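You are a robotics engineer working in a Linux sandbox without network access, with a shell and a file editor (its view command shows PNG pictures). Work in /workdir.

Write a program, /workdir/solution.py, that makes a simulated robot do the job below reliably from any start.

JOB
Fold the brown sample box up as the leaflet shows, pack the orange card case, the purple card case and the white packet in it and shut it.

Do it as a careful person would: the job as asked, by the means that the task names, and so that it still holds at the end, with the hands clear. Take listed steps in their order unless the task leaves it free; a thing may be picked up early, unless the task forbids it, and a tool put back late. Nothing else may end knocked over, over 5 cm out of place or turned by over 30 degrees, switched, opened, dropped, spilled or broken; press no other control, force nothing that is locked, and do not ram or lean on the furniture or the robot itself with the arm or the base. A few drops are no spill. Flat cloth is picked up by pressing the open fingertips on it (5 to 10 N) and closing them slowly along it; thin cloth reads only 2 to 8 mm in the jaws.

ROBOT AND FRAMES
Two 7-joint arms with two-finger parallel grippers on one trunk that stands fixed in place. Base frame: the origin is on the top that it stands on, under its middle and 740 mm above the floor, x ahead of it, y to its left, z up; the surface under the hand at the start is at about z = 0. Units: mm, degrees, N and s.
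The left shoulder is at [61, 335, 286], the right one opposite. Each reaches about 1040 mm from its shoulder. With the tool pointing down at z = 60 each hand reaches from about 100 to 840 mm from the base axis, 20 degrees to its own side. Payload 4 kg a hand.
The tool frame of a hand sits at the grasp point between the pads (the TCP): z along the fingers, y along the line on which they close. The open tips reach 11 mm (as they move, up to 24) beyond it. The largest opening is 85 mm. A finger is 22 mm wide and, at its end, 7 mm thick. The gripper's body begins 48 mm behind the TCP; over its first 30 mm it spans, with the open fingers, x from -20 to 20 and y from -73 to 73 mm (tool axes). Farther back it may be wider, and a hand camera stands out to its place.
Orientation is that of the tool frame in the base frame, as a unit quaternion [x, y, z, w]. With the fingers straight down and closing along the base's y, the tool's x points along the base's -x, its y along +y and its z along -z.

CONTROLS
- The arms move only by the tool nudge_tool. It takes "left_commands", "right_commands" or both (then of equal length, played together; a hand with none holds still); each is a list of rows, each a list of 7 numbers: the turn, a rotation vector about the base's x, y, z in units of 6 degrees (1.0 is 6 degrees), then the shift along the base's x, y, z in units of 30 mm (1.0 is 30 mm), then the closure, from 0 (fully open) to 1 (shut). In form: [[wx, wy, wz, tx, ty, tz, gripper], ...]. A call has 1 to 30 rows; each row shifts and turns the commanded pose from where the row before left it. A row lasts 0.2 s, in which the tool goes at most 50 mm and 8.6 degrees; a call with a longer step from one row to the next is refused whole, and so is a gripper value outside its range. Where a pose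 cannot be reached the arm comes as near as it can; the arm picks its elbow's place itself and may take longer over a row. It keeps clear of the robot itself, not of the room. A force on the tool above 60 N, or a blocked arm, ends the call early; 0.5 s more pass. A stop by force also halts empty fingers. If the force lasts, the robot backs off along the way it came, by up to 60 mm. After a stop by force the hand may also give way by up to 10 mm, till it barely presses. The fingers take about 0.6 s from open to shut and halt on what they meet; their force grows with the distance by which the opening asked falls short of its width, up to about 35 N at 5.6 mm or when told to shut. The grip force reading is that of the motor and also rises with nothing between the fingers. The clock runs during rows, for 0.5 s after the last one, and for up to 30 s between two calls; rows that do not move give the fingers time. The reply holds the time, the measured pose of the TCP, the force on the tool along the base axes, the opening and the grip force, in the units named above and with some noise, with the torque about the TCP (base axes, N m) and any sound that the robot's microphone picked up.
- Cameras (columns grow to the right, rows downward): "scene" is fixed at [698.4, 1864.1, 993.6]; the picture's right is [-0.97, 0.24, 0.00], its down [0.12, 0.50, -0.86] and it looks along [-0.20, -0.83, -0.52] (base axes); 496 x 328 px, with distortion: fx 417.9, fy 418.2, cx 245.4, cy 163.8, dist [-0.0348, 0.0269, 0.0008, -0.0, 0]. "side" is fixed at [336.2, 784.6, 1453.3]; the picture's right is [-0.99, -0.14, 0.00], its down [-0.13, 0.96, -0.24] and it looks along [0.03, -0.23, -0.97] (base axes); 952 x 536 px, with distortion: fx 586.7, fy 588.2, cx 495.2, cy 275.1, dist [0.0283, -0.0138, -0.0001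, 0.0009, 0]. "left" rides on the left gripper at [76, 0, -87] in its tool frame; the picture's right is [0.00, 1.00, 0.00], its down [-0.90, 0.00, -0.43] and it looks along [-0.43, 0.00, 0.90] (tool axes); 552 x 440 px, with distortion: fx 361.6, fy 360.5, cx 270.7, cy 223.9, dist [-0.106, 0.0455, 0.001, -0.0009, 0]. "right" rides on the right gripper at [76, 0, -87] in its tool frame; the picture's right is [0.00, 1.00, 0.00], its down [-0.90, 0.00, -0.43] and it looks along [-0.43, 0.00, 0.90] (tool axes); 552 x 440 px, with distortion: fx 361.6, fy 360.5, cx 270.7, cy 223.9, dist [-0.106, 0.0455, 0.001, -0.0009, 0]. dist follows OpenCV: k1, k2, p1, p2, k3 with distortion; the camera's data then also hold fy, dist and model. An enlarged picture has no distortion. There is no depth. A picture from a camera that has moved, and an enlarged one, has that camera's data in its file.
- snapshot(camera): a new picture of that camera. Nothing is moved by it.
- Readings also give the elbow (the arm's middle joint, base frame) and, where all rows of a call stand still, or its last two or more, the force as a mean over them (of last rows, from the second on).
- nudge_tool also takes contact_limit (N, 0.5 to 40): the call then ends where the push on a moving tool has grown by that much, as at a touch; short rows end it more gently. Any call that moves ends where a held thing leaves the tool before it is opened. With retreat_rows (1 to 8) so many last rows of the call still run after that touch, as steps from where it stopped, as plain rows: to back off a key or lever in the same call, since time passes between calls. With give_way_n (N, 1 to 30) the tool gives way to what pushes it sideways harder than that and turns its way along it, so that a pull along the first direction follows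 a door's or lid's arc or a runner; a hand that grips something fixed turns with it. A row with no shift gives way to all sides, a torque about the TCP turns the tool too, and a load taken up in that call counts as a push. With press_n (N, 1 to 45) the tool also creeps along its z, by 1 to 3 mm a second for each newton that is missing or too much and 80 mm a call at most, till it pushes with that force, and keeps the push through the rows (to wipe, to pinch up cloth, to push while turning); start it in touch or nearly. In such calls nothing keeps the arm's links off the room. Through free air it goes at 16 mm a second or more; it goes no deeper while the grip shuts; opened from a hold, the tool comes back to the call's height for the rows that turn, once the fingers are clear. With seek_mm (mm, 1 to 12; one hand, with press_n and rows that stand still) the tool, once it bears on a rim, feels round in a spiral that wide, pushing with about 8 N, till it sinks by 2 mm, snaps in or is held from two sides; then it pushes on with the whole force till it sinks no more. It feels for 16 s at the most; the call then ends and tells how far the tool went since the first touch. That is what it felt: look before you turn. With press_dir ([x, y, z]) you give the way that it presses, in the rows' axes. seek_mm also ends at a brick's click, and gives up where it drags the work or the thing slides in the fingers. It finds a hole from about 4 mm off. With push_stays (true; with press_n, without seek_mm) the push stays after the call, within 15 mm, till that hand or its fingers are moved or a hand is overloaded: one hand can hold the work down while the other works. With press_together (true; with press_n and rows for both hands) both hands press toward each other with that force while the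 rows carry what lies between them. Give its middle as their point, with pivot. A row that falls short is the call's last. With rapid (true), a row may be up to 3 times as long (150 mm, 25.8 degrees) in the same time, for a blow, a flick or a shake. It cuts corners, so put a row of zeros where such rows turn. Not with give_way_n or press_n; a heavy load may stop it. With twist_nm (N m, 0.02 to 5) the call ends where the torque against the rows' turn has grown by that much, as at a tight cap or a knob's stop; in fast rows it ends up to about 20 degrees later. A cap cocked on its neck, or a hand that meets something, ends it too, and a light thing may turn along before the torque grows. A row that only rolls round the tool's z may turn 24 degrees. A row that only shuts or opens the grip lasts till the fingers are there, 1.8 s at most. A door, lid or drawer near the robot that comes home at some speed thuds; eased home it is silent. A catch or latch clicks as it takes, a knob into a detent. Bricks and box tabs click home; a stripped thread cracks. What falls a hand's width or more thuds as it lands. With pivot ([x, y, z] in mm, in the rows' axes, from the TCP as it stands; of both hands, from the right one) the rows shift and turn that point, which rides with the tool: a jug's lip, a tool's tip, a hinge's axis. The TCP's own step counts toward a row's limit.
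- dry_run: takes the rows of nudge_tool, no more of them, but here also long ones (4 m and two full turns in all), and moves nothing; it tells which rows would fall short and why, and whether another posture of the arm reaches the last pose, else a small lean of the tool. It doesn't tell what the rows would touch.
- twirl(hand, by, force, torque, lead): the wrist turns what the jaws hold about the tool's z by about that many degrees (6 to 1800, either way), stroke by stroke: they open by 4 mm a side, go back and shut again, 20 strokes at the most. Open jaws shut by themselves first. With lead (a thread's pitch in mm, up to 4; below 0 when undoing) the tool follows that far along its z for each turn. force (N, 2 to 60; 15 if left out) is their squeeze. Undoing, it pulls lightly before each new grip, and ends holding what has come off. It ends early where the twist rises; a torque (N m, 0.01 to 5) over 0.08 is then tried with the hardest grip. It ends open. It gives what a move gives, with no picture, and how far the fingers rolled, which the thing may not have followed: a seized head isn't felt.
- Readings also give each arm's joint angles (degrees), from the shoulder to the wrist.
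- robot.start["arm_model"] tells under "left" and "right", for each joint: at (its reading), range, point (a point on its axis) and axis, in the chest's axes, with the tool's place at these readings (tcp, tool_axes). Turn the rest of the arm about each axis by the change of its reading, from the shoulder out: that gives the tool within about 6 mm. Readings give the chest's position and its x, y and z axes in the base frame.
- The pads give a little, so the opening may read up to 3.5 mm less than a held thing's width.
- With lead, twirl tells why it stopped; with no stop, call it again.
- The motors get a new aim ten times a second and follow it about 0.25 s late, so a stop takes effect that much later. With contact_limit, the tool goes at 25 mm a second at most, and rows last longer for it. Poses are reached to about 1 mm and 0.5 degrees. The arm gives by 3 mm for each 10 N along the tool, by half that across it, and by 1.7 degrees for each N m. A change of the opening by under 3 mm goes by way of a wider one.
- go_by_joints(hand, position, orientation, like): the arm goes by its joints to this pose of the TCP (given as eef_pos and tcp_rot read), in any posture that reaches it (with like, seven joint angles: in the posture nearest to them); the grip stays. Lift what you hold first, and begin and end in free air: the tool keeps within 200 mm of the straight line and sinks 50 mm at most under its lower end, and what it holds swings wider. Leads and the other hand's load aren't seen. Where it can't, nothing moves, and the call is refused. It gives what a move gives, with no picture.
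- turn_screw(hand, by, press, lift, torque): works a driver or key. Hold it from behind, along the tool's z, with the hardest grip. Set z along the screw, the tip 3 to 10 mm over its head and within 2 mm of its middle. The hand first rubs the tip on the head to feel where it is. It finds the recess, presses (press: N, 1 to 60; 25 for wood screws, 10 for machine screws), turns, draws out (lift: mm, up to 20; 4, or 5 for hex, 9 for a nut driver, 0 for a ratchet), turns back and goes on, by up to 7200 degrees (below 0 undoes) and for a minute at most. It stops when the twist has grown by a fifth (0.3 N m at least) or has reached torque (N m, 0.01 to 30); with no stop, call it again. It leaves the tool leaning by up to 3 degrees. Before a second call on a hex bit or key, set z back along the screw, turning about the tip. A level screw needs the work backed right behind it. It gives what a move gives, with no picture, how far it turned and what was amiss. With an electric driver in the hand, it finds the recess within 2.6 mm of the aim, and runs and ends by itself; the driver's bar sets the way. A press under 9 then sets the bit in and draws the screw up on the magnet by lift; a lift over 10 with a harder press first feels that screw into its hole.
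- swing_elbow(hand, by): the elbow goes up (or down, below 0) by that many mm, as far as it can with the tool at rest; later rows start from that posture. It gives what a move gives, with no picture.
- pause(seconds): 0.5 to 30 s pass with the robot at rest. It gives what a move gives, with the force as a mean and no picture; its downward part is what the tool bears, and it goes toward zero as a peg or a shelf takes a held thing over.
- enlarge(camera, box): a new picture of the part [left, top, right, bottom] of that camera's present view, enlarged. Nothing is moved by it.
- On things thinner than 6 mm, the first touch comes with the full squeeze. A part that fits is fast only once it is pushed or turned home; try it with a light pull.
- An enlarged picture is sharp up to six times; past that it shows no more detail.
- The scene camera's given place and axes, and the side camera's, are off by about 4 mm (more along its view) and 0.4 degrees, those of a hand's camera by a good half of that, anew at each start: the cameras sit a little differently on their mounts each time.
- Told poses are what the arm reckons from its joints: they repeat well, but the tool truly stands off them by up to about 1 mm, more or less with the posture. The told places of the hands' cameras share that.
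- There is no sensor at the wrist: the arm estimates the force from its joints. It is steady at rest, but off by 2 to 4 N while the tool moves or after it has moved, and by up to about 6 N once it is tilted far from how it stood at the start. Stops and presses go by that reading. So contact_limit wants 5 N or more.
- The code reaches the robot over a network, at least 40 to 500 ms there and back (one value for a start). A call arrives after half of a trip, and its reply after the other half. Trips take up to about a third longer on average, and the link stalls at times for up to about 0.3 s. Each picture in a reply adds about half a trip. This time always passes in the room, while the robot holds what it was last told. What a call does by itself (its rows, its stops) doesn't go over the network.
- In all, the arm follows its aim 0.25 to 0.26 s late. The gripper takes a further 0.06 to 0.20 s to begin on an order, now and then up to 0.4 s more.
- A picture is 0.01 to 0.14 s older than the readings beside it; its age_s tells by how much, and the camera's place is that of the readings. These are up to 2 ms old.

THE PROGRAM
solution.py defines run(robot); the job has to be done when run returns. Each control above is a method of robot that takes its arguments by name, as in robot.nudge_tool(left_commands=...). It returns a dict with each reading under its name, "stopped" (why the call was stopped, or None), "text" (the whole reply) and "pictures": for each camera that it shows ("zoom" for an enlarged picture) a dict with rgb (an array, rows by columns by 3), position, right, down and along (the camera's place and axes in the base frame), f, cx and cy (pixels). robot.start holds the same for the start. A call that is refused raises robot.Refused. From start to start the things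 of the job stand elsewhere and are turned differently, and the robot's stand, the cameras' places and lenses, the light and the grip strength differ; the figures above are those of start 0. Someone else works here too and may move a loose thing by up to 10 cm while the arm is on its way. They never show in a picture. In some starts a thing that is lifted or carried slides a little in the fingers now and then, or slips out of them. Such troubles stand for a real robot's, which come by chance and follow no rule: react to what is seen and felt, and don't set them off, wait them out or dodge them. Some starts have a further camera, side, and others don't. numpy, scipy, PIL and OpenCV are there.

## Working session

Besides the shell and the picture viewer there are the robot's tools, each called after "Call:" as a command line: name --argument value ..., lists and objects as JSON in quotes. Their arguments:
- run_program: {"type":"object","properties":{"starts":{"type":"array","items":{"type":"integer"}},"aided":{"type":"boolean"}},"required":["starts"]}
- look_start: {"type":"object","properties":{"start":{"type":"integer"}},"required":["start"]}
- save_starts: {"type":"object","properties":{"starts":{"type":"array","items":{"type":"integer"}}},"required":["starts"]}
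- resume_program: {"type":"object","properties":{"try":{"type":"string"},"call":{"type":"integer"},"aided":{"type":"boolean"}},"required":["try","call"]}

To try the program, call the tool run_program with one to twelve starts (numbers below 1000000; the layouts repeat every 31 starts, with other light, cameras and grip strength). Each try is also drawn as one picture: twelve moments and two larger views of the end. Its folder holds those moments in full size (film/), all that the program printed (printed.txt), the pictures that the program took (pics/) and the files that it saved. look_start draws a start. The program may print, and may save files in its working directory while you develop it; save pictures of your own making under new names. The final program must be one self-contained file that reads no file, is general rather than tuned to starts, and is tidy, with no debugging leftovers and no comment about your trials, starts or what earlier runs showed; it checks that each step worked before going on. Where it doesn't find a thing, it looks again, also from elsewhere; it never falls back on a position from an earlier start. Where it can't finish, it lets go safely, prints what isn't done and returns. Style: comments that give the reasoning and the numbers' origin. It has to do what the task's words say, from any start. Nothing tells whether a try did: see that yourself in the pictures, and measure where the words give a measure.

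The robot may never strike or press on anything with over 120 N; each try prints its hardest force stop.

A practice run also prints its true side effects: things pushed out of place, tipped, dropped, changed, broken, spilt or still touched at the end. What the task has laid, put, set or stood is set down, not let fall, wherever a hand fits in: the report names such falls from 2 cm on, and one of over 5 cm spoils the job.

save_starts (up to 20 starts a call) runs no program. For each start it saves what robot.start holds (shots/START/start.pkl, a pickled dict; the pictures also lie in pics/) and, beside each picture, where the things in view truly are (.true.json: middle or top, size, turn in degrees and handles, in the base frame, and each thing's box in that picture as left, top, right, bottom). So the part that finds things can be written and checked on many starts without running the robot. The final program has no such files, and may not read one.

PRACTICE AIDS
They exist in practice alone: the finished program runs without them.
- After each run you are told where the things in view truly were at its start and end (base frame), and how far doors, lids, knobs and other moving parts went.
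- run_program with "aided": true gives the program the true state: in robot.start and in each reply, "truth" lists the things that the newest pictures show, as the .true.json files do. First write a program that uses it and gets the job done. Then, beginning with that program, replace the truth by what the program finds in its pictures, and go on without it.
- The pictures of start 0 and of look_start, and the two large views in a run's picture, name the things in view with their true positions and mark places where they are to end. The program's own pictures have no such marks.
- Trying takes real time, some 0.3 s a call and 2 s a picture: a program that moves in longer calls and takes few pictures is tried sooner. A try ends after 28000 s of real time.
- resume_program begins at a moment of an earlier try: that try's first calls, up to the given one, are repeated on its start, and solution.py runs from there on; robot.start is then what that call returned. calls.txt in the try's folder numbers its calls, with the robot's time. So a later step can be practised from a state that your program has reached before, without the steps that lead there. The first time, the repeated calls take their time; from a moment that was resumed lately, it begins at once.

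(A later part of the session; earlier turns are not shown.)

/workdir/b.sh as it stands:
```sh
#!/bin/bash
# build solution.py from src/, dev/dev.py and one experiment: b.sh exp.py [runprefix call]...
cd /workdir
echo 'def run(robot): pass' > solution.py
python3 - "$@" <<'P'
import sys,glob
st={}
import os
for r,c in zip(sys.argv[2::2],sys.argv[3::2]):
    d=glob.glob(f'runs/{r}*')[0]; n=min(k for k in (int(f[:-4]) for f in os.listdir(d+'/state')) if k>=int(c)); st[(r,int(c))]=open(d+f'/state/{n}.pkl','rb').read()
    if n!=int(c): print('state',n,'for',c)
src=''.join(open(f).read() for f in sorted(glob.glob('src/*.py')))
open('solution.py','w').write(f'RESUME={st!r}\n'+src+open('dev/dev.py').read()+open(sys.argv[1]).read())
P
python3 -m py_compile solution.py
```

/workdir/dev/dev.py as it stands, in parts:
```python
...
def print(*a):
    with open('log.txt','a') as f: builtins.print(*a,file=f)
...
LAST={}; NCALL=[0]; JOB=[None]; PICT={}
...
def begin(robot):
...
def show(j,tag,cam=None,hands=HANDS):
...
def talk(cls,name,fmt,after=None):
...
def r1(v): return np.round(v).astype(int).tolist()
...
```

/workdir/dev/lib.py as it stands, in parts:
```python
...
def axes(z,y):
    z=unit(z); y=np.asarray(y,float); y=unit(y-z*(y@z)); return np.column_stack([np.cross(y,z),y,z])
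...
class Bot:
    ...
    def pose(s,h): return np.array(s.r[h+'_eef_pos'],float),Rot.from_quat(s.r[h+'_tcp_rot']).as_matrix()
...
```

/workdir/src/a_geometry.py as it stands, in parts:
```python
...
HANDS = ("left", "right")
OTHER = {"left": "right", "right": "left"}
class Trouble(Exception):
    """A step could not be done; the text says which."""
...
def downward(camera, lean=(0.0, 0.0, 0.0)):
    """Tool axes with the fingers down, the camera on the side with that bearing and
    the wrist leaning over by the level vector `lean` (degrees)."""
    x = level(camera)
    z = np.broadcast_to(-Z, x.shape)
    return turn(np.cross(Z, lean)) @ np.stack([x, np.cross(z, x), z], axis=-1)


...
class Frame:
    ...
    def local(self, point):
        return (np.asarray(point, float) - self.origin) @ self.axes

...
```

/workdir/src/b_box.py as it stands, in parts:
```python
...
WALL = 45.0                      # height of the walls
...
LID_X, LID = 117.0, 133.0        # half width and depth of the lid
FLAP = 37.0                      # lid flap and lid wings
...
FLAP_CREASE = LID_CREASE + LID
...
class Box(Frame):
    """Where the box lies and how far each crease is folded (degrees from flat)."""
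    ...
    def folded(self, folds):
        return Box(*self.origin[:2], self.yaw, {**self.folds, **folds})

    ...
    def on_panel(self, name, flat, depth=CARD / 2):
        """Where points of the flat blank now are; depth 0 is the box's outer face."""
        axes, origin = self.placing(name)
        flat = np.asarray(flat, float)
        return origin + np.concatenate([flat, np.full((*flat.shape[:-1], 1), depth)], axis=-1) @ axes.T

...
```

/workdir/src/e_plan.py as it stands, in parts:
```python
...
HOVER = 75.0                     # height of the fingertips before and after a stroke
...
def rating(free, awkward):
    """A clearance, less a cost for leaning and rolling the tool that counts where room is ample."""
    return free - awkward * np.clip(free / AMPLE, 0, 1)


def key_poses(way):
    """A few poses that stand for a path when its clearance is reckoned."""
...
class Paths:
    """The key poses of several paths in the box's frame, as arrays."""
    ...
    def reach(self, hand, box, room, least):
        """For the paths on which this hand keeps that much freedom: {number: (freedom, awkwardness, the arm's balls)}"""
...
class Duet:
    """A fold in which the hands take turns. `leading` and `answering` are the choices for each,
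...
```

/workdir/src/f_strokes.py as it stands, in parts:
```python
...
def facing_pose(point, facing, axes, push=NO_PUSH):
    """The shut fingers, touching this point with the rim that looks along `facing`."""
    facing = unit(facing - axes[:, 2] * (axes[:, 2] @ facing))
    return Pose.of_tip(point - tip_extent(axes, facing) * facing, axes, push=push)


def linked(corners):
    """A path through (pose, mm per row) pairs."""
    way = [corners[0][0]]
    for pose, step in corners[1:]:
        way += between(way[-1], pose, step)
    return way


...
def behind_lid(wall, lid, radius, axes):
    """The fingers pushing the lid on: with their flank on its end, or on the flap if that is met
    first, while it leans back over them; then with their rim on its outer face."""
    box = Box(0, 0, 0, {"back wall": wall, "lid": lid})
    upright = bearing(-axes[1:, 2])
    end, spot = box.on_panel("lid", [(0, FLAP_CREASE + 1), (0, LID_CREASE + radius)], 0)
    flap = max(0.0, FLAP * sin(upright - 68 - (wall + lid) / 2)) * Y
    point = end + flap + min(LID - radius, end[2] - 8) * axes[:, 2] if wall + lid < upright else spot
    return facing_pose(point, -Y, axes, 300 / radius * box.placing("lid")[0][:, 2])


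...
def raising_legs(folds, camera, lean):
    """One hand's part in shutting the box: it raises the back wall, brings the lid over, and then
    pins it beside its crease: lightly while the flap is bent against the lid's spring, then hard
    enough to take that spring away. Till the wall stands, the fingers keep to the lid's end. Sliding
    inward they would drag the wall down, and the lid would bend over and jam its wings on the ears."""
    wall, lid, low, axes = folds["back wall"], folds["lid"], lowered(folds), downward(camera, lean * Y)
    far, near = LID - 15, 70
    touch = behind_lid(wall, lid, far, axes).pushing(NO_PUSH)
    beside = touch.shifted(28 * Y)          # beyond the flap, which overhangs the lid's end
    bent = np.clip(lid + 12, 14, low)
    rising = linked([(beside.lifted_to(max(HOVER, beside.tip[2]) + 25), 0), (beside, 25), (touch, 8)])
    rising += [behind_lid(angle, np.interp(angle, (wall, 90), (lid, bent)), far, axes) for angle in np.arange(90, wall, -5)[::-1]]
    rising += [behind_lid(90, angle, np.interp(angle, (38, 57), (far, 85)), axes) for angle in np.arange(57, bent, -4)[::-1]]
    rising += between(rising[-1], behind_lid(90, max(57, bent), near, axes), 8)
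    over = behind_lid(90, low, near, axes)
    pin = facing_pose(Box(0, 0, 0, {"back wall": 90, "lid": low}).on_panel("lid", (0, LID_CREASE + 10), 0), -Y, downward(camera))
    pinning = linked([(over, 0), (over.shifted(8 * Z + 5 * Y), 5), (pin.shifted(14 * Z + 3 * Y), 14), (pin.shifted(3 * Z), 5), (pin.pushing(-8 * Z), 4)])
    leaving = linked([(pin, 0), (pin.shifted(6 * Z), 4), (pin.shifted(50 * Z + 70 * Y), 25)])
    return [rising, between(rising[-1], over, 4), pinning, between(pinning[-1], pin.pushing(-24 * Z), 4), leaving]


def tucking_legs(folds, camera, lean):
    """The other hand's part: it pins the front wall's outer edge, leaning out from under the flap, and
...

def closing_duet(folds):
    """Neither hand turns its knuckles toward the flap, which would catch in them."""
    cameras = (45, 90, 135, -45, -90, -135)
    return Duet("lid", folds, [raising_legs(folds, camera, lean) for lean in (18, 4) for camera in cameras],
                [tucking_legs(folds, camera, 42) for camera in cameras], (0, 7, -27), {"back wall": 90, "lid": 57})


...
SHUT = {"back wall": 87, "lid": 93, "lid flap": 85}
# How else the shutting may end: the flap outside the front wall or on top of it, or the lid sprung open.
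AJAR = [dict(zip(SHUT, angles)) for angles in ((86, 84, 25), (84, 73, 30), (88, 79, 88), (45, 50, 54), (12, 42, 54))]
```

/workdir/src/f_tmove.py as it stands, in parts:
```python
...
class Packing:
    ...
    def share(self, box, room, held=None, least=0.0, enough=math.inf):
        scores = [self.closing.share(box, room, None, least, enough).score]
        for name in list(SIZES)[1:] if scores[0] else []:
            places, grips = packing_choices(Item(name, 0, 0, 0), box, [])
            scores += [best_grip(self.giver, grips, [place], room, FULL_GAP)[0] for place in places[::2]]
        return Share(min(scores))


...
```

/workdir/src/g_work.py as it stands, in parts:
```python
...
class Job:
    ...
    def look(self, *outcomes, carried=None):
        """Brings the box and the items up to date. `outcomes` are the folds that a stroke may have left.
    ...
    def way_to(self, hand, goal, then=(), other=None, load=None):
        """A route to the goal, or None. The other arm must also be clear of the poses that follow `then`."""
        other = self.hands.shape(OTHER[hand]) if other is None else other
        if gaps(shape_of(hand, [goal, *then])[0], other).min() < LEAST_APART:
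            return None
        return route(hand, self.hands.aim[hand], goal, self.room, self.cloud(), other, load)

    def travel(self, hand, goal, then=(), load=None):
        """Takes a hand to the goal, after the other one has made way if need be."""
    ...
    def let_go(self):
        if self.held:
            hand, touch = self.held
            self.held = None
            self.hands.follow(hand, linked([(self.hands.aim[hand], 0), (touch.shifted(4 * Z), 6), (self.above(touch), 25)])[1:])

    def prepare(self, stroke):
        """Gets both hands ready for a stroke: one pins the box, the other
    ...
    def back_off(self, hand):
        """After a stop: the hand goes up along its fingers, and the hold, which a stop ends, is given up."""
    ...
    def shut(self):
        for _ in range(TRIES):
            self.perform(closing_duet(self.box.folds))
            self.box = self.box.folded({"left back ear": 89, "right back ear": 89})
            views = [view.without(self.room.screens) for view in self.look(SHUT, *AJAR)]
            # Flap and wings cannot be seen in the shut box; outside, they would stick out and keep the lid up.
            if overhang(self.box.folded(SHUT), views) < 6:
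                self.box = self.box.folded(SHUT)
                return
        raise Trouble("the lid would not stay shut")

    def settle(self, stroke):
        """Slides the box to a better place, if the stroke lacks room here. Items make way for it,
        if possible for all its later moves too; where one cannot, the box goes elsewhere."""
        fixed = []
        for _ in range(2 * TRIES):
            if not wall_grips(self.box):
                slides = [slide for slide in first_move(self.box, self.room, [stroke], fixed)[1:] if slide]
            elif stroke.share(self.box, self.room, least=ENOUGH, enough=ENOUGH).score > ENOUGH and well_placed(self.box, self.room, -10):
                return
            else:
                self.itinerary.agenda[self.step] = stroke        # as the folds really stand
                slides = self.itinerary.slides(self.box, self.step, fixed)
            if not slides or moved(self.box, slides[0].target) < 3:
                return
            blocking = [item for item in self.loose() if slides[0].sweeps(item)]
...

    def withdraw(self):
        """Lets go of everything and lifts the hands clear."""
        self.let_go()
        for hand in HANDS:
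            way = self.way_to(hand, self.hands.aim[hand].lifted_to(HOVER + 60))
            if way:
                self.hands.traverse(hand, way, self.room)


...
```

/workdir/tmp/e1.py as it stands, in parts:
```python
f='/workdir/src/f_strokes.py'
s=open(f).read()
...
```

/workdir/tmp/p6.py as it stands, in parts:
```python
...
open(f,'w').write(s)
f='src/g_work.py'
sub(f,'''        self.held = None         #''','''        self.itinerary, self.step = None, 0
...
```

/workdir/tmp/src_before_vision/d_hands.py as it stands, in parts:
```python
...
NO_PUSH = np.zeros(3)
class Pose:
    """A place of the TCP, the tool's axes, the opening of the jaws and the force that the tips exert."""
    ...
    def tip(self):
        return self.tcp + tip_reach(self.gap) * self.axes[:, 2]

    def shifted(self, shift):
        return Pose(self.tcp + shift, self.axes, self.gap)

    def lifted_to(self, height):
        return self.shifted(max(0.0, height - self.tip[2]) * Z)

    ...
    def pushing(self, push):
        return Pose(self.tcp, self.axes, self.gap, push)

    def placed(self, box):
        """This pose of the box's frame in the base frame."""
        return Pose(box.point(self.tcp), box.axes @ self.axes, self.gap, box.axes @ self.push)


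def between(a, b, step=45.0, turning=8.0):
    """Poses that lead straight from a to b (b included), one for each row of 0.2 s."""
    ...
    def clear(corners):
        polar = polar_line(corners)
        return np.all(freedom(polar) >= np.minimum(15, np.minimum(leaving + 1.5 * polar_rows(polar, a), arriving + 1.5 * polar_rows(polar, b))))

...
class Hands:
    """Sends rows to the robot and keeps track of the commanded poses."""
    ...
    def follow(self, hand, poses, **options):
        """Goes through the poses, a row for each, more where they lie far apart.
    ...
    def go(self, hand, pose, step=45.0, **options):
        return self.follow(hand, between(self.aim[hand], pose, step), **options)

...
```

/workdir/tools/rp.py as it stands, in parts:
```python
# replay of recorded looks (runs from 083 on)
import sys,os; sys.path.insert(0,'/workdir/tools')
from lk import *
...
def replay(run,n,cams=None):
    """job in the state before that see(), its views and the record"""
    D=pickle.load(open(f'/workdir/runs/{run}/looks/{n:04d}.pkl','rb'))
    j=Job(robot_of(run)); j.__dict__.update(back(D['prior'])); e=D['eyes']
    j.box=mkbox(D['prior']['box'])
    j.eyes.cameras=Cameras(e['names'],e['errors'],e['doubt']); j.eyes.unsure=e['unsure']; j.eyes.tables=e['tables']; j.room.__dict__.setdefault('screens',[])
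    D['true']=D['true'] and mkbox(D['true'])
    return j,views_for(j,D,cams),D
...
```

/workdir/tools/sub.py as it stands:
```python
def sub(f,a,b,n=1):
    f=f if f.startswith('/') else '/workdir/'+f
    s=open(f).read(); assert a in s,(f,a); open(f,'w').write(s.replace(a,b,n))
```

```bash
cd /workdir; cut -c1-250 runs/086_start13/log.txt
```

```text
resume ('084_start13', 406)
11.616021262398233 left {'FW': 91, 'WT': 90, 'IW': 90, 'BW': 7, 'LID': 0, 'FL': 54, 'LS': 89, 'LFE': 90, 'LBE': 79, 'LW': 87, 'RS': 90, 'RFE': 90, 'RBE': 83, 'RW': 87}
[407] start t=643 box [474.7, -250.6] y50.4 FW=91 WT=81 IW=98 FL=53 LS=89 LW=88 RS=90 RFE=90 RBE=83 RW=88 | l [0.7, 296.6, 100.2] f[-4, 1, -2] | r [0.2, -72.4, 47.1] f[1, -8, 25]
[408] 29 [0, 35, 153] None d[-0.1, 0.6] 0.2 BW=74 LID=46 RS=89 RBE=0 | l [-0.7, 33.6, 153.1] f[0, 4, 0] | r [-0.1, -72.4, 46.5] f[2, -9, 24]
[409] 35 [0, 10, 112] None d[0.1, 0.7] 0.2 BW=90 LID=48 | l [-1.2, 8.9, 111.3] f[-2, 2, 2] | r [-0.1, -72.4, 46.4] f[2, -8, 24]
[410] 36 [0, 11, 102] None d[-0.0, 0.9] 0.2 LID=53 LS=0 LBE=90 RS=0 RBE=90 | l [-0.9, 9.9, 101.6] f[-2, 3, 4] | r [-0.1, -72.4, 46.4] f[2, -8, 24]
[411] 37 [0, 13, 93] None d[-0.0, 0.9] 0.2 LID=57 | l [-0.8, 12.4, 92.0] f[-3, 3, 4] | r [-0.1, -72.4, 46.4] f[2, -8, 24]
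[412] 41 [0, 26, 85] None d[-0.0, 0.9] 0.2  | l [-0.9, 25.4, 84.0] f[-1, 3, 2] | r [-0.1, -72.4, 46.3] f[2, -8, 24]
[416] end t=659 box [474.0, -250.3] y50.4 FW=91 WT=81 IW=98 BW=90 LID=57 FL=53 LBE=90 LW=88 RFE=90 RBE=90 RW=88 | l [-0.9, 25.4, 84.0] f[-1, 3, 2] | r [-0.1, -72.4, 46.3] f[2, -8, 24]
```

```bash
cd /workdir; cat > dev/h2.py <<'E'
LIMIT=1500
def slower(leg,k):
    out=[leg[0]]
    for a,b in zip(leg,leg[1:]):
        out+=[Pose(a.tcp+(b.tcp-a.tcp)*t,b.axes,0,a.push+(b.push-a.push)*t) for t in np.arange(1,k+1)/k]
    return out
def main(robot):
    j=begin(robot); H=j.hands
    j.box=Box(474.7,-250.9,50.2,j.box.folds)
    plan=closing_duet(j.box.folds).share(j.box,j.room,j.held); print(plan.score,plan.worker,plan.legs[0][0].axes[:,2],[r1(p.tip) for p in plan.legs[0]])
    LAST.clear(); show(j,'start','side')
    leg=[p.placed(j.box) for p in plan.legs[0]]
    H.follow(plan.worker,leg[:9]); show(j,'9')
    for a,b in ((8,19),(18,29),(28,35),(34,41)):
        r=H.follow(plan.worker,slower(leg[a:b],3)[1:]); show(j,f'{b} {r1(j.box.local(leg[min(b,len(leg))-1].tip))} {r}')
        if r: break
E
./b.sh dev/h2.py 084_start13 406
```

```text
(no output)
```

Call:
resume_program --try "084_start13" --call 406 --aided true

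```text
start 13: the program ran to its end; ended at 670 s after 10 calls; force stops 0; side effects: samples front is still touched; samples roll is still touched; samples lid is still touched; picture: runs/087_start13/film.png
truly, at the start (base frame, mm): brown sample box middle [274.0, -120.0, 2.0], turned 156.0 degrees; orange card case middle [515.0, -406.0, 9.0], turned 158.0 degrees; brown sample box inside top [273.0, -121.0, 3.0], turned 156.0 degrees; purple card case middle [398.0, -512.0, 9.0], turned 135.0 degrees; white packet middle [194.0, -367.0, 13.0], turned -66.0 degrees; brown sample box inner wall middle [334.0, 13.0, 2.0], turned to -0.0 degrees (shut 90.0, open 0.0); brown sample box wall top middle [323.0, -10.0, 2.0], turned to -0.0 degrees (shut 90.0, open 0.0); brown sample box front wall middle [313.0, -34.0, 2.0], turned to -0.0 degrees (shut 90.0, open 0.0); brown sample box left front ear middle [445.0, -91.0, 2.0], turned to 0.0 degrees (shut 90.0, open 0.0); brown sample box left side middle [405.0, -179.0, 2.0], turned to 0.0 degrees (shut 90.0, open 0.0); brown sample box left lid wing middle [319.0, -345.0, 2.0], turned to 0.0 degrees (shut 90.0, open 0.0); brown sample box right front ear middle [183.0, 28.0, 2.0], turned to -0.0 degrees (shut 90.0, open 0.0); brown sample box right side middle [143.0, -60.0, 2.0], turned to 0.0 degrees (shut 90.0, open 0.0); brown sample box left back ear middle [366.0, -264.0, 2.0], turned to 0.0 degrees (shut 90.0, open 0.0); brown sample box back wall middle [235.0, -206.0, 2.0], turned to -0.0 degrees (shut 90.0, open 0.0); brown sample box lid flap middle [163.0, -364.0, 2.0], turned to -0.0 degrees (shut 90.0, open 0.0)
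truly, at the end (base frame, mm): brown sample box middle [474.0, -250.0, 2.0], turned 50.0 degrees; orange card case middle [513.0, -201.0, 12.0], turned -130.0 degrees; brown sample box inside top [473.0, -249.0, 3.0], turned 50.0 degrees; purple card case middle [433.0, -298.0, 12.0], turned 50.0 degrees; white packet middle [468.0, -246.0, 13.0], turned 50.0 degrees; brown sample box wall top middle [526.0, -294.0, 47.0], turned to 81.2 degrees (shut 90.0, open 0.0); brown sample box lid middle [462.0, -241.0, 82.0], turned to 56.9 degrees (shut 90.0, open 0.0); brown sample box front wall middle [529.0, -296.0, 24.0], turned to 90.6 degrees (shut 90.0, open 0.0); brown sample box inner wall middle [523.0, -291.0, 25.0], turned to 97.7 degrees (shut 90.0, open 0.0); brown sample box lid flap middle [519.0, -287.0, 112.0], turned to 53.1 degrees (shut 90.0, open 0.0); brown sample box back wall middle [419.0, -205.0, 24.0], turned to 90.5 degrees (shut 90.0, open 0.0); brown sample box right front ear middle [586.0, -222.0, 24.0], turned to 90.0 degrees (shut 90.0, open 0.0); brown sample box left lid wing middle [396.0, -338.0, 70.0], turned to 87.6 degrees (shut 90.0, open 0.0); brown sample box right lid wing middle [547.0, -158.0, 70.0], turned to 87.5 degrees (shut 90.0, open 0.0); brown sample box left back ear middle [360.0, -281.0, 24.0], turned to 90.0 degrees (shut 90.0, open 0.0); brown sample box right back ear middle [483.0, -133.0, 24.0], turned to 90.0 degrees (shut 90.0, open 0.0)
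truly, parts that move: brown sample box inner wall turns from 90 (shut) to 0 (open) degrees: -0 at the start, -0 to 97.7 on the way, 97.7 at the end; brown sample box wall top turns from 90 (shut) to 0 (open) degrees: -0 at the start, -0 to 81.2 on the way, 81.2 at the end; brown sample box front wall turns from 90 (shut) to 0 (open) degrees: -0 at the start, -0 to 90.6 on the way, 90.6 at the end; brown sample box left front ear turns from 90 (shut) to 0 (open) degrees: 0 at the start, 0 to 0 on the way, 0 at the end; brown sample box left side turns from 90 (shut) to 0 (open) degrees: 0 at the start, 0 to 88.8 on the way, 88.8 at the end; brown sample box left lid wing turns from 90 (shut) to 0 (open) degrees: 0 at the start, 0 to 87.6 on the way, 87.6 at the end; brown sample box right front ear turns from 90 (shut) to 0 (open) degrees: -0 at the start, -0 to 90 on the way, 90 at the end; brown sample box right side turns from 90 (shut) to 0 (open) degrees: 0 at the start, 0 to 90.2 on the way, 89.6 at the end
```

```bash
cd /workdir; cut -c1-900 runs/087_start13/log.txt
```

```text
resume ('084_start13', 406)
11.616021262398233 left [ 0.         -0.06975647 -0.99756405] [[0, 298, 100], [0, 298, 77], [0, 298, 54], [0, 298, 30], [0, 298, 7], [0, 291, 7], [0, 284, 7], [0, 277, 7], [0, 270, 7], [0, 267, 16], [0, 261, 34], [0, 254, 50], [0, 245, 66], [0, 234, 82], [0, 224, 96], [0, 212, 109], [0, 199, 121], [0, 185, 132], [0, 170, 141], [0, 155, 149], [0, 138, 155], [0, 121, 160], [0, 104, 162], [0, 88, 163], [0, 72, 162], [0, 57, 161], [0, 51, 159], [0, 43, 156], [0, 35, 153], [0, 28, 150], [0, 21, 145], [0, 14, 141], [0, 11, 132], [0, 10, 122], [0, 10, 112], [0, 11, 102], [0, 13, 93], [0, 20, 89], [0, 26, 85]]
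[407] start t=643 box [474.7, -250.6] y50.4 FW=91 WT=81 IW=98 FL=53 LS=89 LW=88 RS=90 RFE=90 RBE=83 RW=88 | l [0.7, 296.6, 100.2] f[-4, 1, -2] | r [0.2, -72.4, 47.1] f[1, -8, 25]
[408] 9 d[0.3, 0.1] 0.2 BW=7 FL=95 RBE=0 | l [-0.1, 270.0, 7.5] f[-4, 7, 1] | r [0.1, -72.3, 47.0] f[1, -8, 25]
[409] 19 [0, 170, 141] None d[0.1, 0.7] 0.2 BW=48 LID=18 FL=53 | l [-0.3, 168.3, 143.1] f[-2, 4, -1] | r [0.0, -72.4, 46.7] f[1, -8, 24]
[410] 29 [0, 35, 153] None d[-0.1, 0.9] 0.0 BW=91 LID=24 | l [-0.5, 34.2, 153.7] f[-2, 5, 3] | r [0.0, -72.2, 46.5] f[1, -8, 24]
[411] 35 [0, 10, 112] None d[0.1, 1.0] -0.1 LID=48 | l [-1.0, 8.7, 111.6] f[-3, 2, 2] | r [-0.0, -72.1, 46.4] f[1, -8, 23]
[412] 41 [0, 26, 85] None d[0.2, 1.1] -0.1 LID=57 LS=0 LBE=90 RS=0 RBE=90 | l [-0.3, 25.3, 83.9] f[-3, 2, 1] | r [-0.0, -72.1, 46.3] f[1, -8, 23]
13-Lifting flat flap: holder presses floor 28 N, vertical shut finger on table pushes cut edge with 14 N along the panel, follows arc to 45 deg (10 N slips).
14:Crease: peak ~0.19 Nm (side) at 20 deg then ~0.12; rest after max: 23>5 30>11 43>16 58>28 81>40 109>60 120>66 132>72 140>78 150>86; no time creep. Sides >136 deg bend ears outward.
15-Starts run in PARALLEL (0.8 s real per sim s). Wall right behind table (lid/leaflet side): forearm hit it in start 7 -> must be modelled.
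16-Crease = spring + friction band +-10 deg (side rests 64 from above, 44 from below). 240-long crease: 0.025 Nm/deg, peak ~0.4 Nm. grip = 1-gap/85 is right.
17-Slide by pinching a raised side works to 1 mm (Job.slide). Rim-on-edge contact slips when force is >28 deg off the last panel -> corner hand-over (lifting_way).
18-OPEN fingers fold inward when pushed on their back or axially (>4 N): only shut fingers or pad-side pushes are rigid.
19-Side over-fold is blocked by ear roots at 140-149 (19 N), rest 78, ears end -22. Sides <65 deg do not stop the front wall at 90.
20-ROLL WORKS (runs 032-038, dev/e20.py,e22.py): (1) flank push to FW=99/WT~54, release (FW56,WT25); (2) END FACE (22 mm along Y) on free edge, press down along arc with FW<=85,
--
```

```bash
cd /workdir; python3 - <<'E'
import sys; sys.path.insert(0,'tools')
from sub import sub
f='src/f_strokes.py'
sub(f,'''    enough to take that spring away. Till the wall stands, the fingers keep to the lid's end. Sliding
    inward they would drag the wall down, and the lid would bend over and jam its wings on the ears."""''',
'''    enough to take that spring away. Till the wall stands, the fingers go slowly and keep to the lid's end.
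    Else the wall lags behind, and the lid bends over and jams its wings on the ears."""''')
sub(f,'np.arange(90, wall, -5)[::-1]]','np.arange(90, wall, -1.6)[::-1]]')
sub(f,'np.arange(57, bent, -4)[::-1]]','np.arange(57, bent, -1.6)[::-1]]')
sub(f,'''def closing_duet(folds):
    """Neither hand turns its knuckles toward the flap, which would catch in them."""
    cameras = (45, 90, 135, -45, -90, -135)
    return Duet("lid", folds, [raising_legs(folds, camera, lean) for lean in (18, 4) for camera in cameras],
                [tucking_legs(folds, camera, 42) for camera in cameras], (0, 7, -27), {"back wall": 90, "lid": 57})
''','''# Neither hand turns its knuckles toward the flap, which would catch in them.
CLOSING_CAMERAS = (45, 90, 135, -45, -90, -135)


def closing_duet(folds):
    return Duet("lid", folds, [raising_legs(folds, camera, lean) for lean in (18, 4) for camera in CLOSING_CAMERAS],
                [tucking_legs(folds, camera, 42) for camera in CLOSING_CAMERAS], (0, 7, -27), {"back wall": 90, "lid": 57})


def reopening_way(camera):
    """The leaning fingers rise close before the front wall. A flap that has come down outside
    it rides up on their flank, till the wings are free of the sides and the lid springs open."""
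    axes = downward(camera, -42 * Y)
    edges = [Box(0, 0, 0, {"back wall": 90, "lid": lid, "lid flap": 47}).on_panel("lid flap", (0, FLAP_CREASE + FLAP)) for lid in range(86, 40, -3)]
    arc = [facing_pose(edge + 9 * axes[:, 2], Y + Z, axes) for edge in edges]
    beside = arc[0].shifted(-28 * Y)
    return linked([(beside.lifted_to(HOVER), 0), (beside, 20), (arc[0], 7)]) + arc + between(arc[-1], arc[-1].shifted(-50 * Y), 20)
''')
f='src/g_work.py'
sub(f,'''                self.box = self.box.folded(SHUT)
                return
        raise Trouble("the lid would not stay shut")
''','''                self.box = self.box.folded(SHUT)
                return
            if self.box.folds["lid"] > 70:
                self.reopen()
            self.withdraw(WALL + LID + FLAP)         # the lid may lean on a hand
            self.look(AJAR[-1], *AJAR[:-1])
        raise Trouble("the lid would not stay shut")

    def reopen(self):
        ways = [reopening_way(camera) for camera in CLOSING_CAMERAS]
        choices = [(rating(*reach[:2]), hand, number) for hand in HANDS for number, reach in Paths(ways).reach(hand, self.box, self.room, 0).items()]
        if choices:
            _, hand, number = max(choices)
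            way = [pose.placed(self.box) for pose in ways[number]]
            self.travel(hand, way[0], key_poses(way))
            if self.hands.follow(hand, way):
                self.back_off(hand)
''')
sub(f,'''    def withdraw(self):
        """Lets go of everything and lifts the hands clear."""
        self.let_go()
        for hand in HANDS:
            way = self.way_to(hand, self.hands.aim[hand].lifted_to(HOVER + 60))''','''    def withdraw(self, height=HOVER + 60):
        """Lets go of everything and lifts the hands clear."""
        self.let_go()
        for hand in HANDS:
            way = self.way_to(hand, self.hands.aim[hand].lifted_to(height))''')
E
cat > dev/h2.py <<'E'
LIMIT=1500
def main(robot):
    j=begin(robot); H=j.hands; j.items={}
    real=tucking_legs; n=[0]
    _perform=Job.perform
    def perform(j,stroke,higher=0.):
        n[0]+=1
        if n[0]>1: return _perform(j,stroke,higher)
        plan=j.prepare(stroke); L=[[p.placed(j.box) for p in leg] for leg in plan.legs]; a,b=plan.worker,OTHER[plan.worker]
        print(H.follow(a,L[0])); show(j,'raised','side'); j.held=None
        H.follow(b,L[1]); H.follow(a,L[2]); H.go(b,H.aim[b].shifted(40*Z),20); H.follow(a,L[6]); H.go(b,L[7][-1],10); H.follow(a,L[8]); H.follow(b,L[9]); show(j,'spoilt','side')
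    Job.perform=perform
    talk(Job,'reopen',lambda j:'reopen',lambda j,r:show(j,'reopened','side') or '')
    j.shut(); j.withdraw(); show(j,'end','side')
E
./b.sh dev/h2.py 084_start13 406; python3 - <<'E'
import sys; sys.path.insert(0,'/workdir/tools')
from rp import *
j,V,D=replay('084_start13',406)
plan=closing_duet(j.box.folds).share(j.box,j.room,j.held)
for l in plan.legs: print(len(l),l[0].tip.round(),l[-1].tip.round(),l[-1].push.round())
print([p.tip.round().tolist() for p in reopening_way(90)])
E
```

```text
90 [  0. 298. 100.] [ 0. 26. 85.] [ 0. -2. -4.]
10 [  0. -72.  48.] [  0. -95. 123.] [0. 0. 0.]
2 [ 0. 24. 82.] [ 0. 22. 79.] [ 0. -2. -4.]
8 [  0. -95. 123.] [  0. -80.  88.] [ 0.  2. -1.]
13 [ 0. 22. 79.] [ 0. 76. 52.] [ 0.  0. -8.]
7 [  0. -78.  86.] [  0. -67.  72.] [-0.  5. -2.]
3 [ 0. 76. 52.] [ 0. 76. 52.] [  0.   0. -24.]
29 [  0. -67.  72.] [  0. -47.  67.] [0. 0. 0.]
7 [ 0. 76. 52.] [  0. 146. 102.] [0. 0. 0.]
27 [  0. -47.  67.] [ -0. -68.  99.] [0. 0. 0.]
[[0.0, -118.0, 75.0], [0.0, -118.0, 55.0], [0.0, -118.0, 36.0], [0.0, -118.0, 16.0], [0.0, -111.0, 16.0], [0.0, -104.0, 16.0], [0.0, -97.0, 16.0], [0.0, -90.0, 16.0], [0.0, -90.0, 16.0], [0.0, -91.0, 25.0], [0.0, -91.0, 33.0], [0.0, -91.0, 42.0], [0.0, -90.0, 50.0], [0.0, -89.0, 58.0], [0.0, -88.0, 67.0], [0.0, -85.0, 75.0], [0.0, -83.0, 83.0], [0.0, -80.0, 91.0], [0.0, -77.0, 99.0], [0.0, -73.0, 106.0], [0.0, -69.0, 113.0], [0.0, -65.0, 121.0], [0.0, -60.0, 127.0], [0.0, -55.0, 134.0], [0.0, -72.0, 134.0], [0.0, -88.0, 134.0], [0.0, -105.0, 134.0]]
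```

```bash
cd /workdir; python3 - <<'E'
import sys; sys.path.insert(0,'tools')
from sub import sub
sub('dev/h2.py',"H.go(b,H.aim[b].shifted(40*Z),20); H.follow(a,L[6]); H.go(b,L[7][-1],10);","H.follow(a,L[4]); H.go(b,L[7][-1].shifted(80*Z+j.box.axes@(0,15,0)),20); H.go(b,L[7][-1],8);")
E
./b.sh dev/h2.py 084_start13 406
```

```text
(no output)
```

Call:
resume_program --try "084_start13" --call 406 --aided true

```text
start 13: the program ran to its end; ended at 866 s after 121 calls; force stops 2, the hardest at 64 N; side effects: none; picture: runs/088_start13/film.png
truly, at the start (base frame, mm): brown sample box middle [274.0, -120.0, 2.0], turned 156.0 degrees; orange card case middle [515.0, -406.0, 9.0], turned 158.0 degrees; brown sample box inside top [273.0, -121.0, 3.0], turned 156.0 degrees; purple card case middle [398.0, -512.0, 9.0], turned 135.0 degrees; white packet middle [194.0, -367.0, 13.0], turned -66.0 degrees; brown sample box inner wall middle [334.0, 13.0, 2.0], turned to -0.0 degrees (shut 90.0, open 0.0); brown sample box wall top middle [323.0, -10.0, 2.0], turned to -0.0 degrees (shut 90.0, open 0.0); brown sample box front wall middle [313.0, -34.0, 2.0], turned to -0.0 degrees (shut 90.0, open 0.0); brown sample box left front ear middle [445.0, -91.0, 2.0], turned to 0.0 degrees (shut 90.0, open 0.0); brown sample box left side middle [405.0, -179.0, 2.0], turned to 0.0 degrees (shut 90.0, open 0.0); brown sample box left lid wing middle [319.0, -345.0, 2.0], turned to 0.0 degrees (shut 90.0, open 0.0); brown sample box right front ear middle [183.0, 28.0, 2.0], turned to -0.0 degrees (shut 90.0, open 0.0); brown sample box right side middle [143.0, -60.0, 2.0], turned to 0.0 degrees (shut 90.0, open 0.0); brown sample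 box left back ear middle [366.0, -264.0, 2.0], turned to 0.0 degrees (shut 90.0, open 0.0); brown sample box back wall middle [235.0, -206.0, 2.0], turned to -0.0 degrees (shut 90.0, open 0.0); brown sample box lid flap middle [163.0, -364.0, 2.0], turned to -0.0 degrees (shut 90.0, open 0.0)
truly, at the end (base frame, mm): brown sample box middle [467.0, -247.0, 2.0], turned 50.0 degrees; orange card case middle [517.0, -207.0, 12.0], turned -130.0 degrees; brown sample box inside top [465.0, -246.0, 3.0], turned 50.0 degrees; purple card case middle [436.0, -303.0, 12.0], turned 50.0 degrees; white packet middle [463.0, -245.0, 13.0], turned 50.0 degrees; brown sample box lid flap middle [428.0, -215.0, 177.0], turned to 31.1 degrees (shut 90.0, open 0.0); brown sample box lid middle [404.0, -195.0, 101.0], turned to 54.2 degrees (shut 90.0, open 0.0); brown sample box wall top middle [519.0, -291.0, 47.0], turned to 87.2 degrees (shut 90.0, open 0.0); brown sample box right lid wing middle [494.0, -114.0, 99.0], turned to 83.6 degrees (shut 90.0, open 0.0); brown sample box left lid wing middle [341.0, -297.0, 99.0], turned to 83.6 degrees (shut 90.0, open 0.0); brown sample box front wall middle [522.0, -293.0, 24.0], turned to 89.3 degrees (shut 90.0, open 0.0); brown sample box inner wall middle [516.0, -288.0, 25.0], turned to 91.8 degrees (shut 90.0, open 0.0); brown sample box right front ear middle [579.0, -219.0, 24.0], turned to 89.6 degrees (shut 90.0, open 0.0); brown sample box back wall middle [401.0, -192.0, 19.0], turned to 51.6 degrees (shut 90.0, open 0.0); brown sample box right side middle [545.0, -154.0, 24.0], turned to 89.1 degrees (shut 90.0, open 0.0); brown sample box left side middle [388.0, -340.0, 24.0], turned to 89.1 degrees (shut 90.0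, open 0.0)
truly, parts that move: brown sample box inner wall turns from 90 (shut) to 0 (open) degrees: -0 at the start, -0 to 97.7 on the way, 91.8 at the end; brown sample box wall top turns from 90 (shut) to 0 (open) degrees: -0 at the start, -0 to 88.9 on the way, 87.2 at the end; brown sample box front wall turns from 90 (shut) to 0 (open) degrees: -0 at the start, -0 to 90.6 on the way, 89.3 at the end; brown sample box left front ear turns from 90 (shut) to 0 (open) degrees: 0 at the start, 0 to 0 on the way, 0 at the end; brown sample box left side turns from 90 (shut) to 0 (open) degrees: 0 at the start, 0 to 89.8 on the way, 89.1 at the end; brown sample box left lid wing turns from 90 (shut) to 0 (open) degrees: 0 at the start, 0 to 87.6 on the way, 83.6 at the end; brown sample box right front ear turns from 90 (shut) to 0 (open) degrees: -0 at the start, -0 to 90.9 on the way, 89.6 at the end; brown sample box right side turns from 90 (shut) to 0 (open) degrees: 0 at the start, 0 to 90.2 on the way, 89.1 at the end
```

```bash
cd /workdir; cut -c1-300 runs/088_start13/log.txt
```

```text
resume ('084_start13', 406)
[406] == lid
[412] look t=648 d[-0.3, 0.4] -0.0 box [474.3, -250.8] y50.1 FW=90 WT=90 IW=90 BW=7 FL=54 LS=89 LFE=90 LBE=79 LW=87 RS=90 RFE=90 RBE=83 RW=87 f[0, -10, 22] cpu 0
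[412]    plan 12 worker left cam -135 hold [0, -72, 48] z[0.0, 0.67, -0.74] cpu 0
None
[416] raised t=671 box [474.0, -250.0] y50.1 FW=91 WT=81 IW=98 BW=91 LID=57 FL=53 LBE=90 LW=88 RFE=90 RBE=90 RW=88 | l [0.9, 25.7, 83.4] f[-3, 1, -1] | r [0.4, -71.9, 46.8] f[0, -9, 21]
[424] spoilt t=694 box [477.0, -252.0] y50.1 FW=89 WT=89 IW=90 BW=85 LID=74 FL=27 LBE=89 LW=88 RFE=90 RBE=89 RW=88 | l [0.8, 145.6, 101.9] f[-2, 2, -2] | r [0.9, -66.0, 97.6] f[0, 0, 2]
[428] look t=694 d[0.3, -2.4] 0.0 box [476.3, -252.1] y50.1 LS=90 LFE=90 RS=90 cpu 1
[428] reopen
[431] reopened t=706 box [477.0, -252.0] y50.1 FW=89 WT=89 IW=90 BW=49 LID=49 FL=31 LBE=86 LW=88 RFE=90 RBE=86 RW=88 | l [0.4, 148.0, 102.0] f[-2, 2, -2] | r [0.3, -104.7, 134.1] f[0, -2, -2]
[430]  cpu 0
   TEXT 433 right hand out of reach, approached as far as the arm can: row 2 (row 2: joint 6 at its end (1 is at the shoulder); short by 8.0 mm and 0.0 degrees)
[437] look t=711 d[0.3, -0.3] -0.1 box [476.7, -252.1] y50.1 BW=52 LID=46 FL=39 LS=89 LFE=90 RS=90 !FL39/31 cpu 5
[437] == lid
[444] look t=724 d[-0.1, -0.8] 0.1 box [477.2, -252.7] y50.1 LID=48 FL=85 !FL85/31 cpu 0
[449] look t=729 d[0.0, 0.4] -0.0 box [476.9, -252.4] y50.1  !FL85/31 f[1, -10, 23] cpu 0
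[449]    plan 30 worker left cam -136 hold [0, -72, 48] z[0.0, 0.67, -0.74] cpu 1
[464] look t=771 d[0.4, 11.8] -0.4 box [468.1, -244.5] y49.7 BW=85 LID=72 FL=32 LBE=89 RBE=89 cpu 1
[464] reopen
[468] reopened t=785 box [467.7, -244.7] y49.5 FW=89 WT=88 IW=91 BW=50 LID=53 FL=30 LBE=87 LW=88 RFE=90 RBE=87 RW=88 | l [-0.9, 133.5, 102.1] f[-3, 2, -1] | r [-0.7, -106.5, 132.6] f[0, -1, -3]
[467]  cpu 0
[474] look t=789 d[-0.3, 0.2] 0.1 box [467.8, -244.6] y49.8 BW=53 LS=90 LFE=90 LW=90 RS=90 cpu 4
[474] == lid
[480] look t=799 d[-0.0, -0.9] -0.0 box [468.4, -245.2] y49.8 FL=79 !FL79/30 cpu 0
[485] look t=804 d[0.1, 0.4] -0.0 box [468.2, -244.9] y49.7  !FL80/30 f[2, -10, 23] cpu 0
[485]    plan 34 worker left cam -136 hold [0, -72, 48] z[0.0, 0.67, -0.74] cpu 1
   TEXT 486 stopped in row 30 (left hand): the force on the tool passed its limit at 62 N (the readings are from after the stop); the commanded pose is now the measured one
[486]    BACK OFF left stopped in row 30 (left hand): the force on the tool passed its limit at 62 N (the readings are from after the stop); the commanded pose is now the measured one at [-1, -24, 154] f[-1, 6, 3]
[492] look t=817 d[-1.3, -1.0] 0.2 box [468.1, -246.5] y49.9 LID=56 FL=19 LW=88 !FL19/31 cpu 4
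[498] look t=826 d[0.1, 0.0] 0.1 box [468.1, -246.4] y50.0 LID=53 FL=35 cpu 4
[498] == lid
[504] look t=836 d[0.0, 0.3] -0.1 box [467.9, -246.2] y49.8 FL=74 LW=85 !FL74/31 cpu 0
[510] look t=842 d[0.1, 0.6] -0.0 box [467.5, -245.8] y49.8 RW=85 !FL74/31 f[1, -10, 24] cpu 0
[510]    plan 34 worker left cam -136 hold [0, -72, 48] z[0.0, 0.67, -0.74] cpu 1
   TEXT 511 stopped in row 30 (left hand): the force on the tool passed its limit at 64 N (the readings are from after the stop); the commanded pose is now the measured one
[511]    BACK OFF left stopped in row 30 (left hand): the force on the tool passed its limit at 64 N (the readings are from after the stop); the commanded pose is now the measured one at [-2, -29, 155] f[-2, 3, 1]
[517] look t=854 d[-1.6, -1.5] 0.3 box [467.6, -248.0] y50.1 LID=56 FL=86 !FL86/31 cpu 4
[523] look t=864 d[-0.1, 0.5] -0.0 box [467.1, -247.8] y50.1 LID=52 FL=34 cpu 4
Traceback (most recent call last):
  File "solution.py", line 2615, in run
    try: main(robot)
         ~~~~^^^^^^^
  File "solution.py", line 2631, in main
    j.shut(); j.withdraw(); show(j,'end','side')
    ~~~~~~^^
  File "solution.py", line 1810, in shut
    raise Trouble("the lid would not stay shut")
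<run_path>.Trouble: the lid would not stay shut
```

```bash
cd /workdir; python3 - <<'E'
import sys; sys.path.insert(0,'tools')
from sub import sub
f='src/f_strokes.py'
sub(f,'''    Else the wall lags behind, and the lid bends over and jams its wings on the ears."""''','''    Else the wall lags behind, and the lid bends over and jams its wings on the ears. So would a lid that is
    still bent from an earlier try; that one is pushed beside its crease, as soon as the hand fits in there."""''')
sub(f,'''    far, near = LID - 15, 70
    touch = behind_lid(wall, lid, far, axes).pushing(NO_PUSH)
    beside = touch.shifted(28 * Y)          # beyond the flap, which overhangs the lid's end
    bent = np.clip(lid + 12, 14, low)
''','''    far, near, bent = LID - 15, 70, np.clip(lid + 12, 14, low)
    inmost = far if lid < 20 else 10

    def raising(angle):
        bend = np.interp(angle, (wall, 90), (lid, bent))
        return behind_lid(angle, bend, np.interp(angle + bend + lean, (100, 125), (far, inmost)), axes)

    touch = raising(wall).pushing(NO_PUSH)
    beside = touch.shifted(28 * Y)          # beyond the flap, which overhangs the lid's end
''')
sub(f,'''[behind_lid(angle, np.interp(angle, (wall, 90), (lid, bent)), far, axes) for angle in np.arange(90, wall, -1.6)[::-1]]''','''[raising(angle) for angle in np.arange(90, wall, -1.6)[::-1]]''')
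sub(f,'np.interp(angle, (38, 57), (far, 85))','min(inmost, np.interp(angle, (38, 57), (far, 85)))')
sub(f,'300 / radius * box','300 / max(radius, 25) * box')
sub(f,'(45, 50, 54), (12, 42, 54))]','(18, 33, 54), (50, 50, 40))]')
sub('src/g_work.py','''            self.withdraw(WALL + LID + FLAP)         # the lid may lean on a hand
            self.look(AJAR[-1], *AJAR[:-1])
''','''                self.look(*AJAR[::-1])
''')
E
cat >> dev/h2.py <<'E'
TRIES=2
_follow=Hands.follow
def follow(H,hand,poses,**k):
    r=_follow(H,hand,poses,**k)
    if NCALL[0]>445 and JOB[0]: show(JOB[0],f'{hand} {len(poses)}')
    return r
Hands.follow=follow
E
./b.sh dev/h2.py 084_start13 406
```

```text
(no output)
```

Call:
resume_program --try "084_start13" --call 406 --aided true

```text
start 13: the program ran to its end; ended at 719 s after 44 calls; force stops 1, the hardest at 69 N; side effects: none; picture: runs/089_start13/film.png
truly, at the start (base frame, mm): brown sample box middle [274.0, -120.0, 2.0], turned 156.0 degrees; orange card case middle [515.0, -406.0, 9.0], turned 158.0 degrees; brown sample box inside top [273.0, -121.0, 3.0], turned 156.0 degrees; purple card case middle [398.0, -512.0, 9.0], turned 135.0 degrees; white packet middle [194.0, -367.0, 13.0], turned -66.0 degrees; brown sample box inner wall middle [334.0, 13.0, 2.0], turned to -0.0 degrees (shut 90.0, open 0.0); brown sample box wall top middle [323.0, -10.0, 2.0], turned to -0.0 degrees (shut 90.0, open 0.0); brown sample box front wall middle [313.0, -34.0, 2.0], turned to -0.0 degrees (shut 90.0, open 0.0); brown sample box left front ear middle [445.0, -91.0, 2.0], turned to 0.0 degrees (shut 90.0, open 0.0); brown sample box left side middle [405.0, -179.0, 2.0], turned to 0.0 degrees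 (shut 90.0, open 0.0); brown sample box left lid wing middle [319.0, -345.0, 2.0], turned to 0.0 degrees (shut 90.0, open 0.0); brown sample box right front ear middle [183.0, 28.0, 2.0], turned to -0.0 degrees (shut 90.0, open 0.0); brown sample box right side middle [143.0, -60.0, 2.0], turned to 0.0 degrees (shut 90.0, open 0.0); brown sample box left back ear middle [366.0, -264.0, 2.0], turned to 0.0 degrees (shut 90.0, open 0.0); brown sample box back wall middle [235.0, -206.0, 2.0], turned to -0.0 degrees (shut 90.0, open 0.0); brown sample box lid flap middle [163.0, -364.0, 2.0], turned to -0.0 degrees (shut 90.0, open 0.0)
truly, at the end (base frame, mm): brown sample box middle [460.0, -239.0, 2.0], turned 51.0 degrees; orange card case middle [500.0, -191.0, 12.0], turned -129.0 degrees; brown sample box inside top [458.0, -238.0, 3.0], turned 51.0 degrees; purple card case middle [420.0, -288.0, 12.0], turned 51.0 degrees; white packet middle [454.0, -236.0, 13.0], turned 51.0 degrees; brown sample box wall top middle [513.0, -282.0, 47.0], turned to 81.2 degrees (shut 90.0, open 0.0); brown sample box lid flap middle [353.0, -153.0, 163.0], turned to 59.2 degrees (shut 90.0, open 0.0); brown sample box front wall middle [516.0, -284.0, 24.0], turned to 89.4 degrees (shut 90.0, open 0.0); brown sample box inner wall middle [510.0, -280.0, 26.0], turned to 97.8 degrees (shut 90.0, open 0.0); brown sample box right front ear middle [572.0, -209.0, 25.0], turned to 89.6 degrees (shut 90.0, open 0.0); brown sample box lid middle [358.0, -157.0, 86.0], turned to 46.5 degrees (shut 90.0, open 0.0); brown sample box right lid wing middle [444.0, -75.0, 93.0], turned to 86.7 degrees (shut 90.0, open 0.0); brown sample box left side middle [383.0, -334.0, 24.0],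 turned to 88.6 degrees (shut 90.0, open 0.0); brown sample box left lid wing middle [296.0, -259.0, 93.0], turned to 87.3 degrees (shut 90.0, open 0.0); brown sample box right side middle [536.0, -144.0, 24.0], turned to 88.8 degrees (shut 90.0, open 0.0); brown sample box back wall middle [388.0, -182.0, 12.0], turned to 26.9 degrees (shut 90.0, open 0.0)
truly, parts that move: brown sample box inner wall turns from 90 (shut) to 0 (open) degrees: -0 at the start, -0 to 97.8 on the way, 97.8 at the end; brown sample box wall top turns from 90 (shut) to 0 (open) degrees: -0 at the start, -0 to 81.2 on the way, 81.2 at the end; brown sample box front wall turns from 90 (shut) to 0 (open) degrees: -0 at the start, -0 to 90.6 on the way, 89.4 at the end; brown sample box left front ear turns from 90 (shut) to 0 (open) degrees: 0 at the start, 0 to 0 on the way, 0 at the end; brown sample box left side turns from 90 (shut) to 0 (open) degrees: 0 at the start, 0 to 88.8 on the way, 88.6 at the end; brown sample box left lid wing turns from 90 (shut) to 0 (open) degrees: 0 at the start, 0 to 87.6 on the way, 87.3 at the end; brown sample box right front ear turns from 90 (shut) to 0 (open) degrees: -0 at the start, -0 to 90.5 on the way, 89.6 at the end; brown sample box right side turns from 90 (shut) to 0 (open) degrees: 0 at the start, 0 to 90.2 on the way, 88.8 at the end
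```

```bash
cd /workdir; cut -c1-230 runs/089_start13/log.txt | grep -v "^ "
```

```text
resume ('084_start13', 406)
[406] == lid
[412] look t=648 d[-0.3, 0.4] -0.0 box [474.3, -250.9] y50.1 FW=90 WT=90 IW=90 BW=7 FL=54 LS=89 LFE=90 LBE=79 LW=87 RS=90 RFE=90 RBE=83 RW=87 f[0, -10, 22] cpu 0
[412]    plan 12 worker left cam -135 hold [0, -72, 48] z[0.0, 0.67, -0.74] cpu 0
None
[416] raised t=671 box [474.0, -250.0] y50.1 FW=91 WT=81 IW=98 BW=91 LID=57 FL=53 LBE=90 LW=88 RFE=90 RBE=90 RW=88 | l [1.1, 26.9, 83.4] f[-3, 1, -1] | r [0.4, -72.0, 46.8] f[0, -9, 21]
[424] spoilt t=692 box [460.0, -239.7] y51.5 FW=89 WT=81 IW=98 BW=59 LID=36 FL=59 LBE=87 LW=88 RFE=90 RBE=87 RW=88 | l [0.8, 146.2, 102.3] f[-2, 1, 0] | r [0.7, -66.4, 98.0] f[0, -1, -1]
[428] look t=692 d[-0.3, 18.0] 1.0 box [460.3, -239.5] y51.1 WT=90 IW=90 LS=89 LFE=90 RS=90 cpu 5
[428] == lid
[434] look t=704 d[-0.2, -0.0] 0.1 box [460.2, -239.7] y51.2 BW=49 cpu 0
[439] look t=708 d[0.0, 0.3] -0.1 box [460.0, -239.5] y51.1  f[0, -9, 23] cpu 0
[439]    plan 34 worker left cam -135 hold [0, -72, 48] z[0.0, 0.67, -0.74] cpu 1
[440]    BACK OFF left stopped in row 14 (left hand): the force on the tool passed its limit at 69 N (the readings are from after the stop); the commanded pose is now the measured one at [0, 80, 142] f[-2, 3, 5]
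[446] look t=717 d[0.2, 0.0] 0.1 box [460.1, -239.4] y51.3 BW=25 LID=50 FL=52 !FL52/59 cpu 5
Traceback (most recent call last):
<run_path>.Trouble: the lid would not stay shut
```

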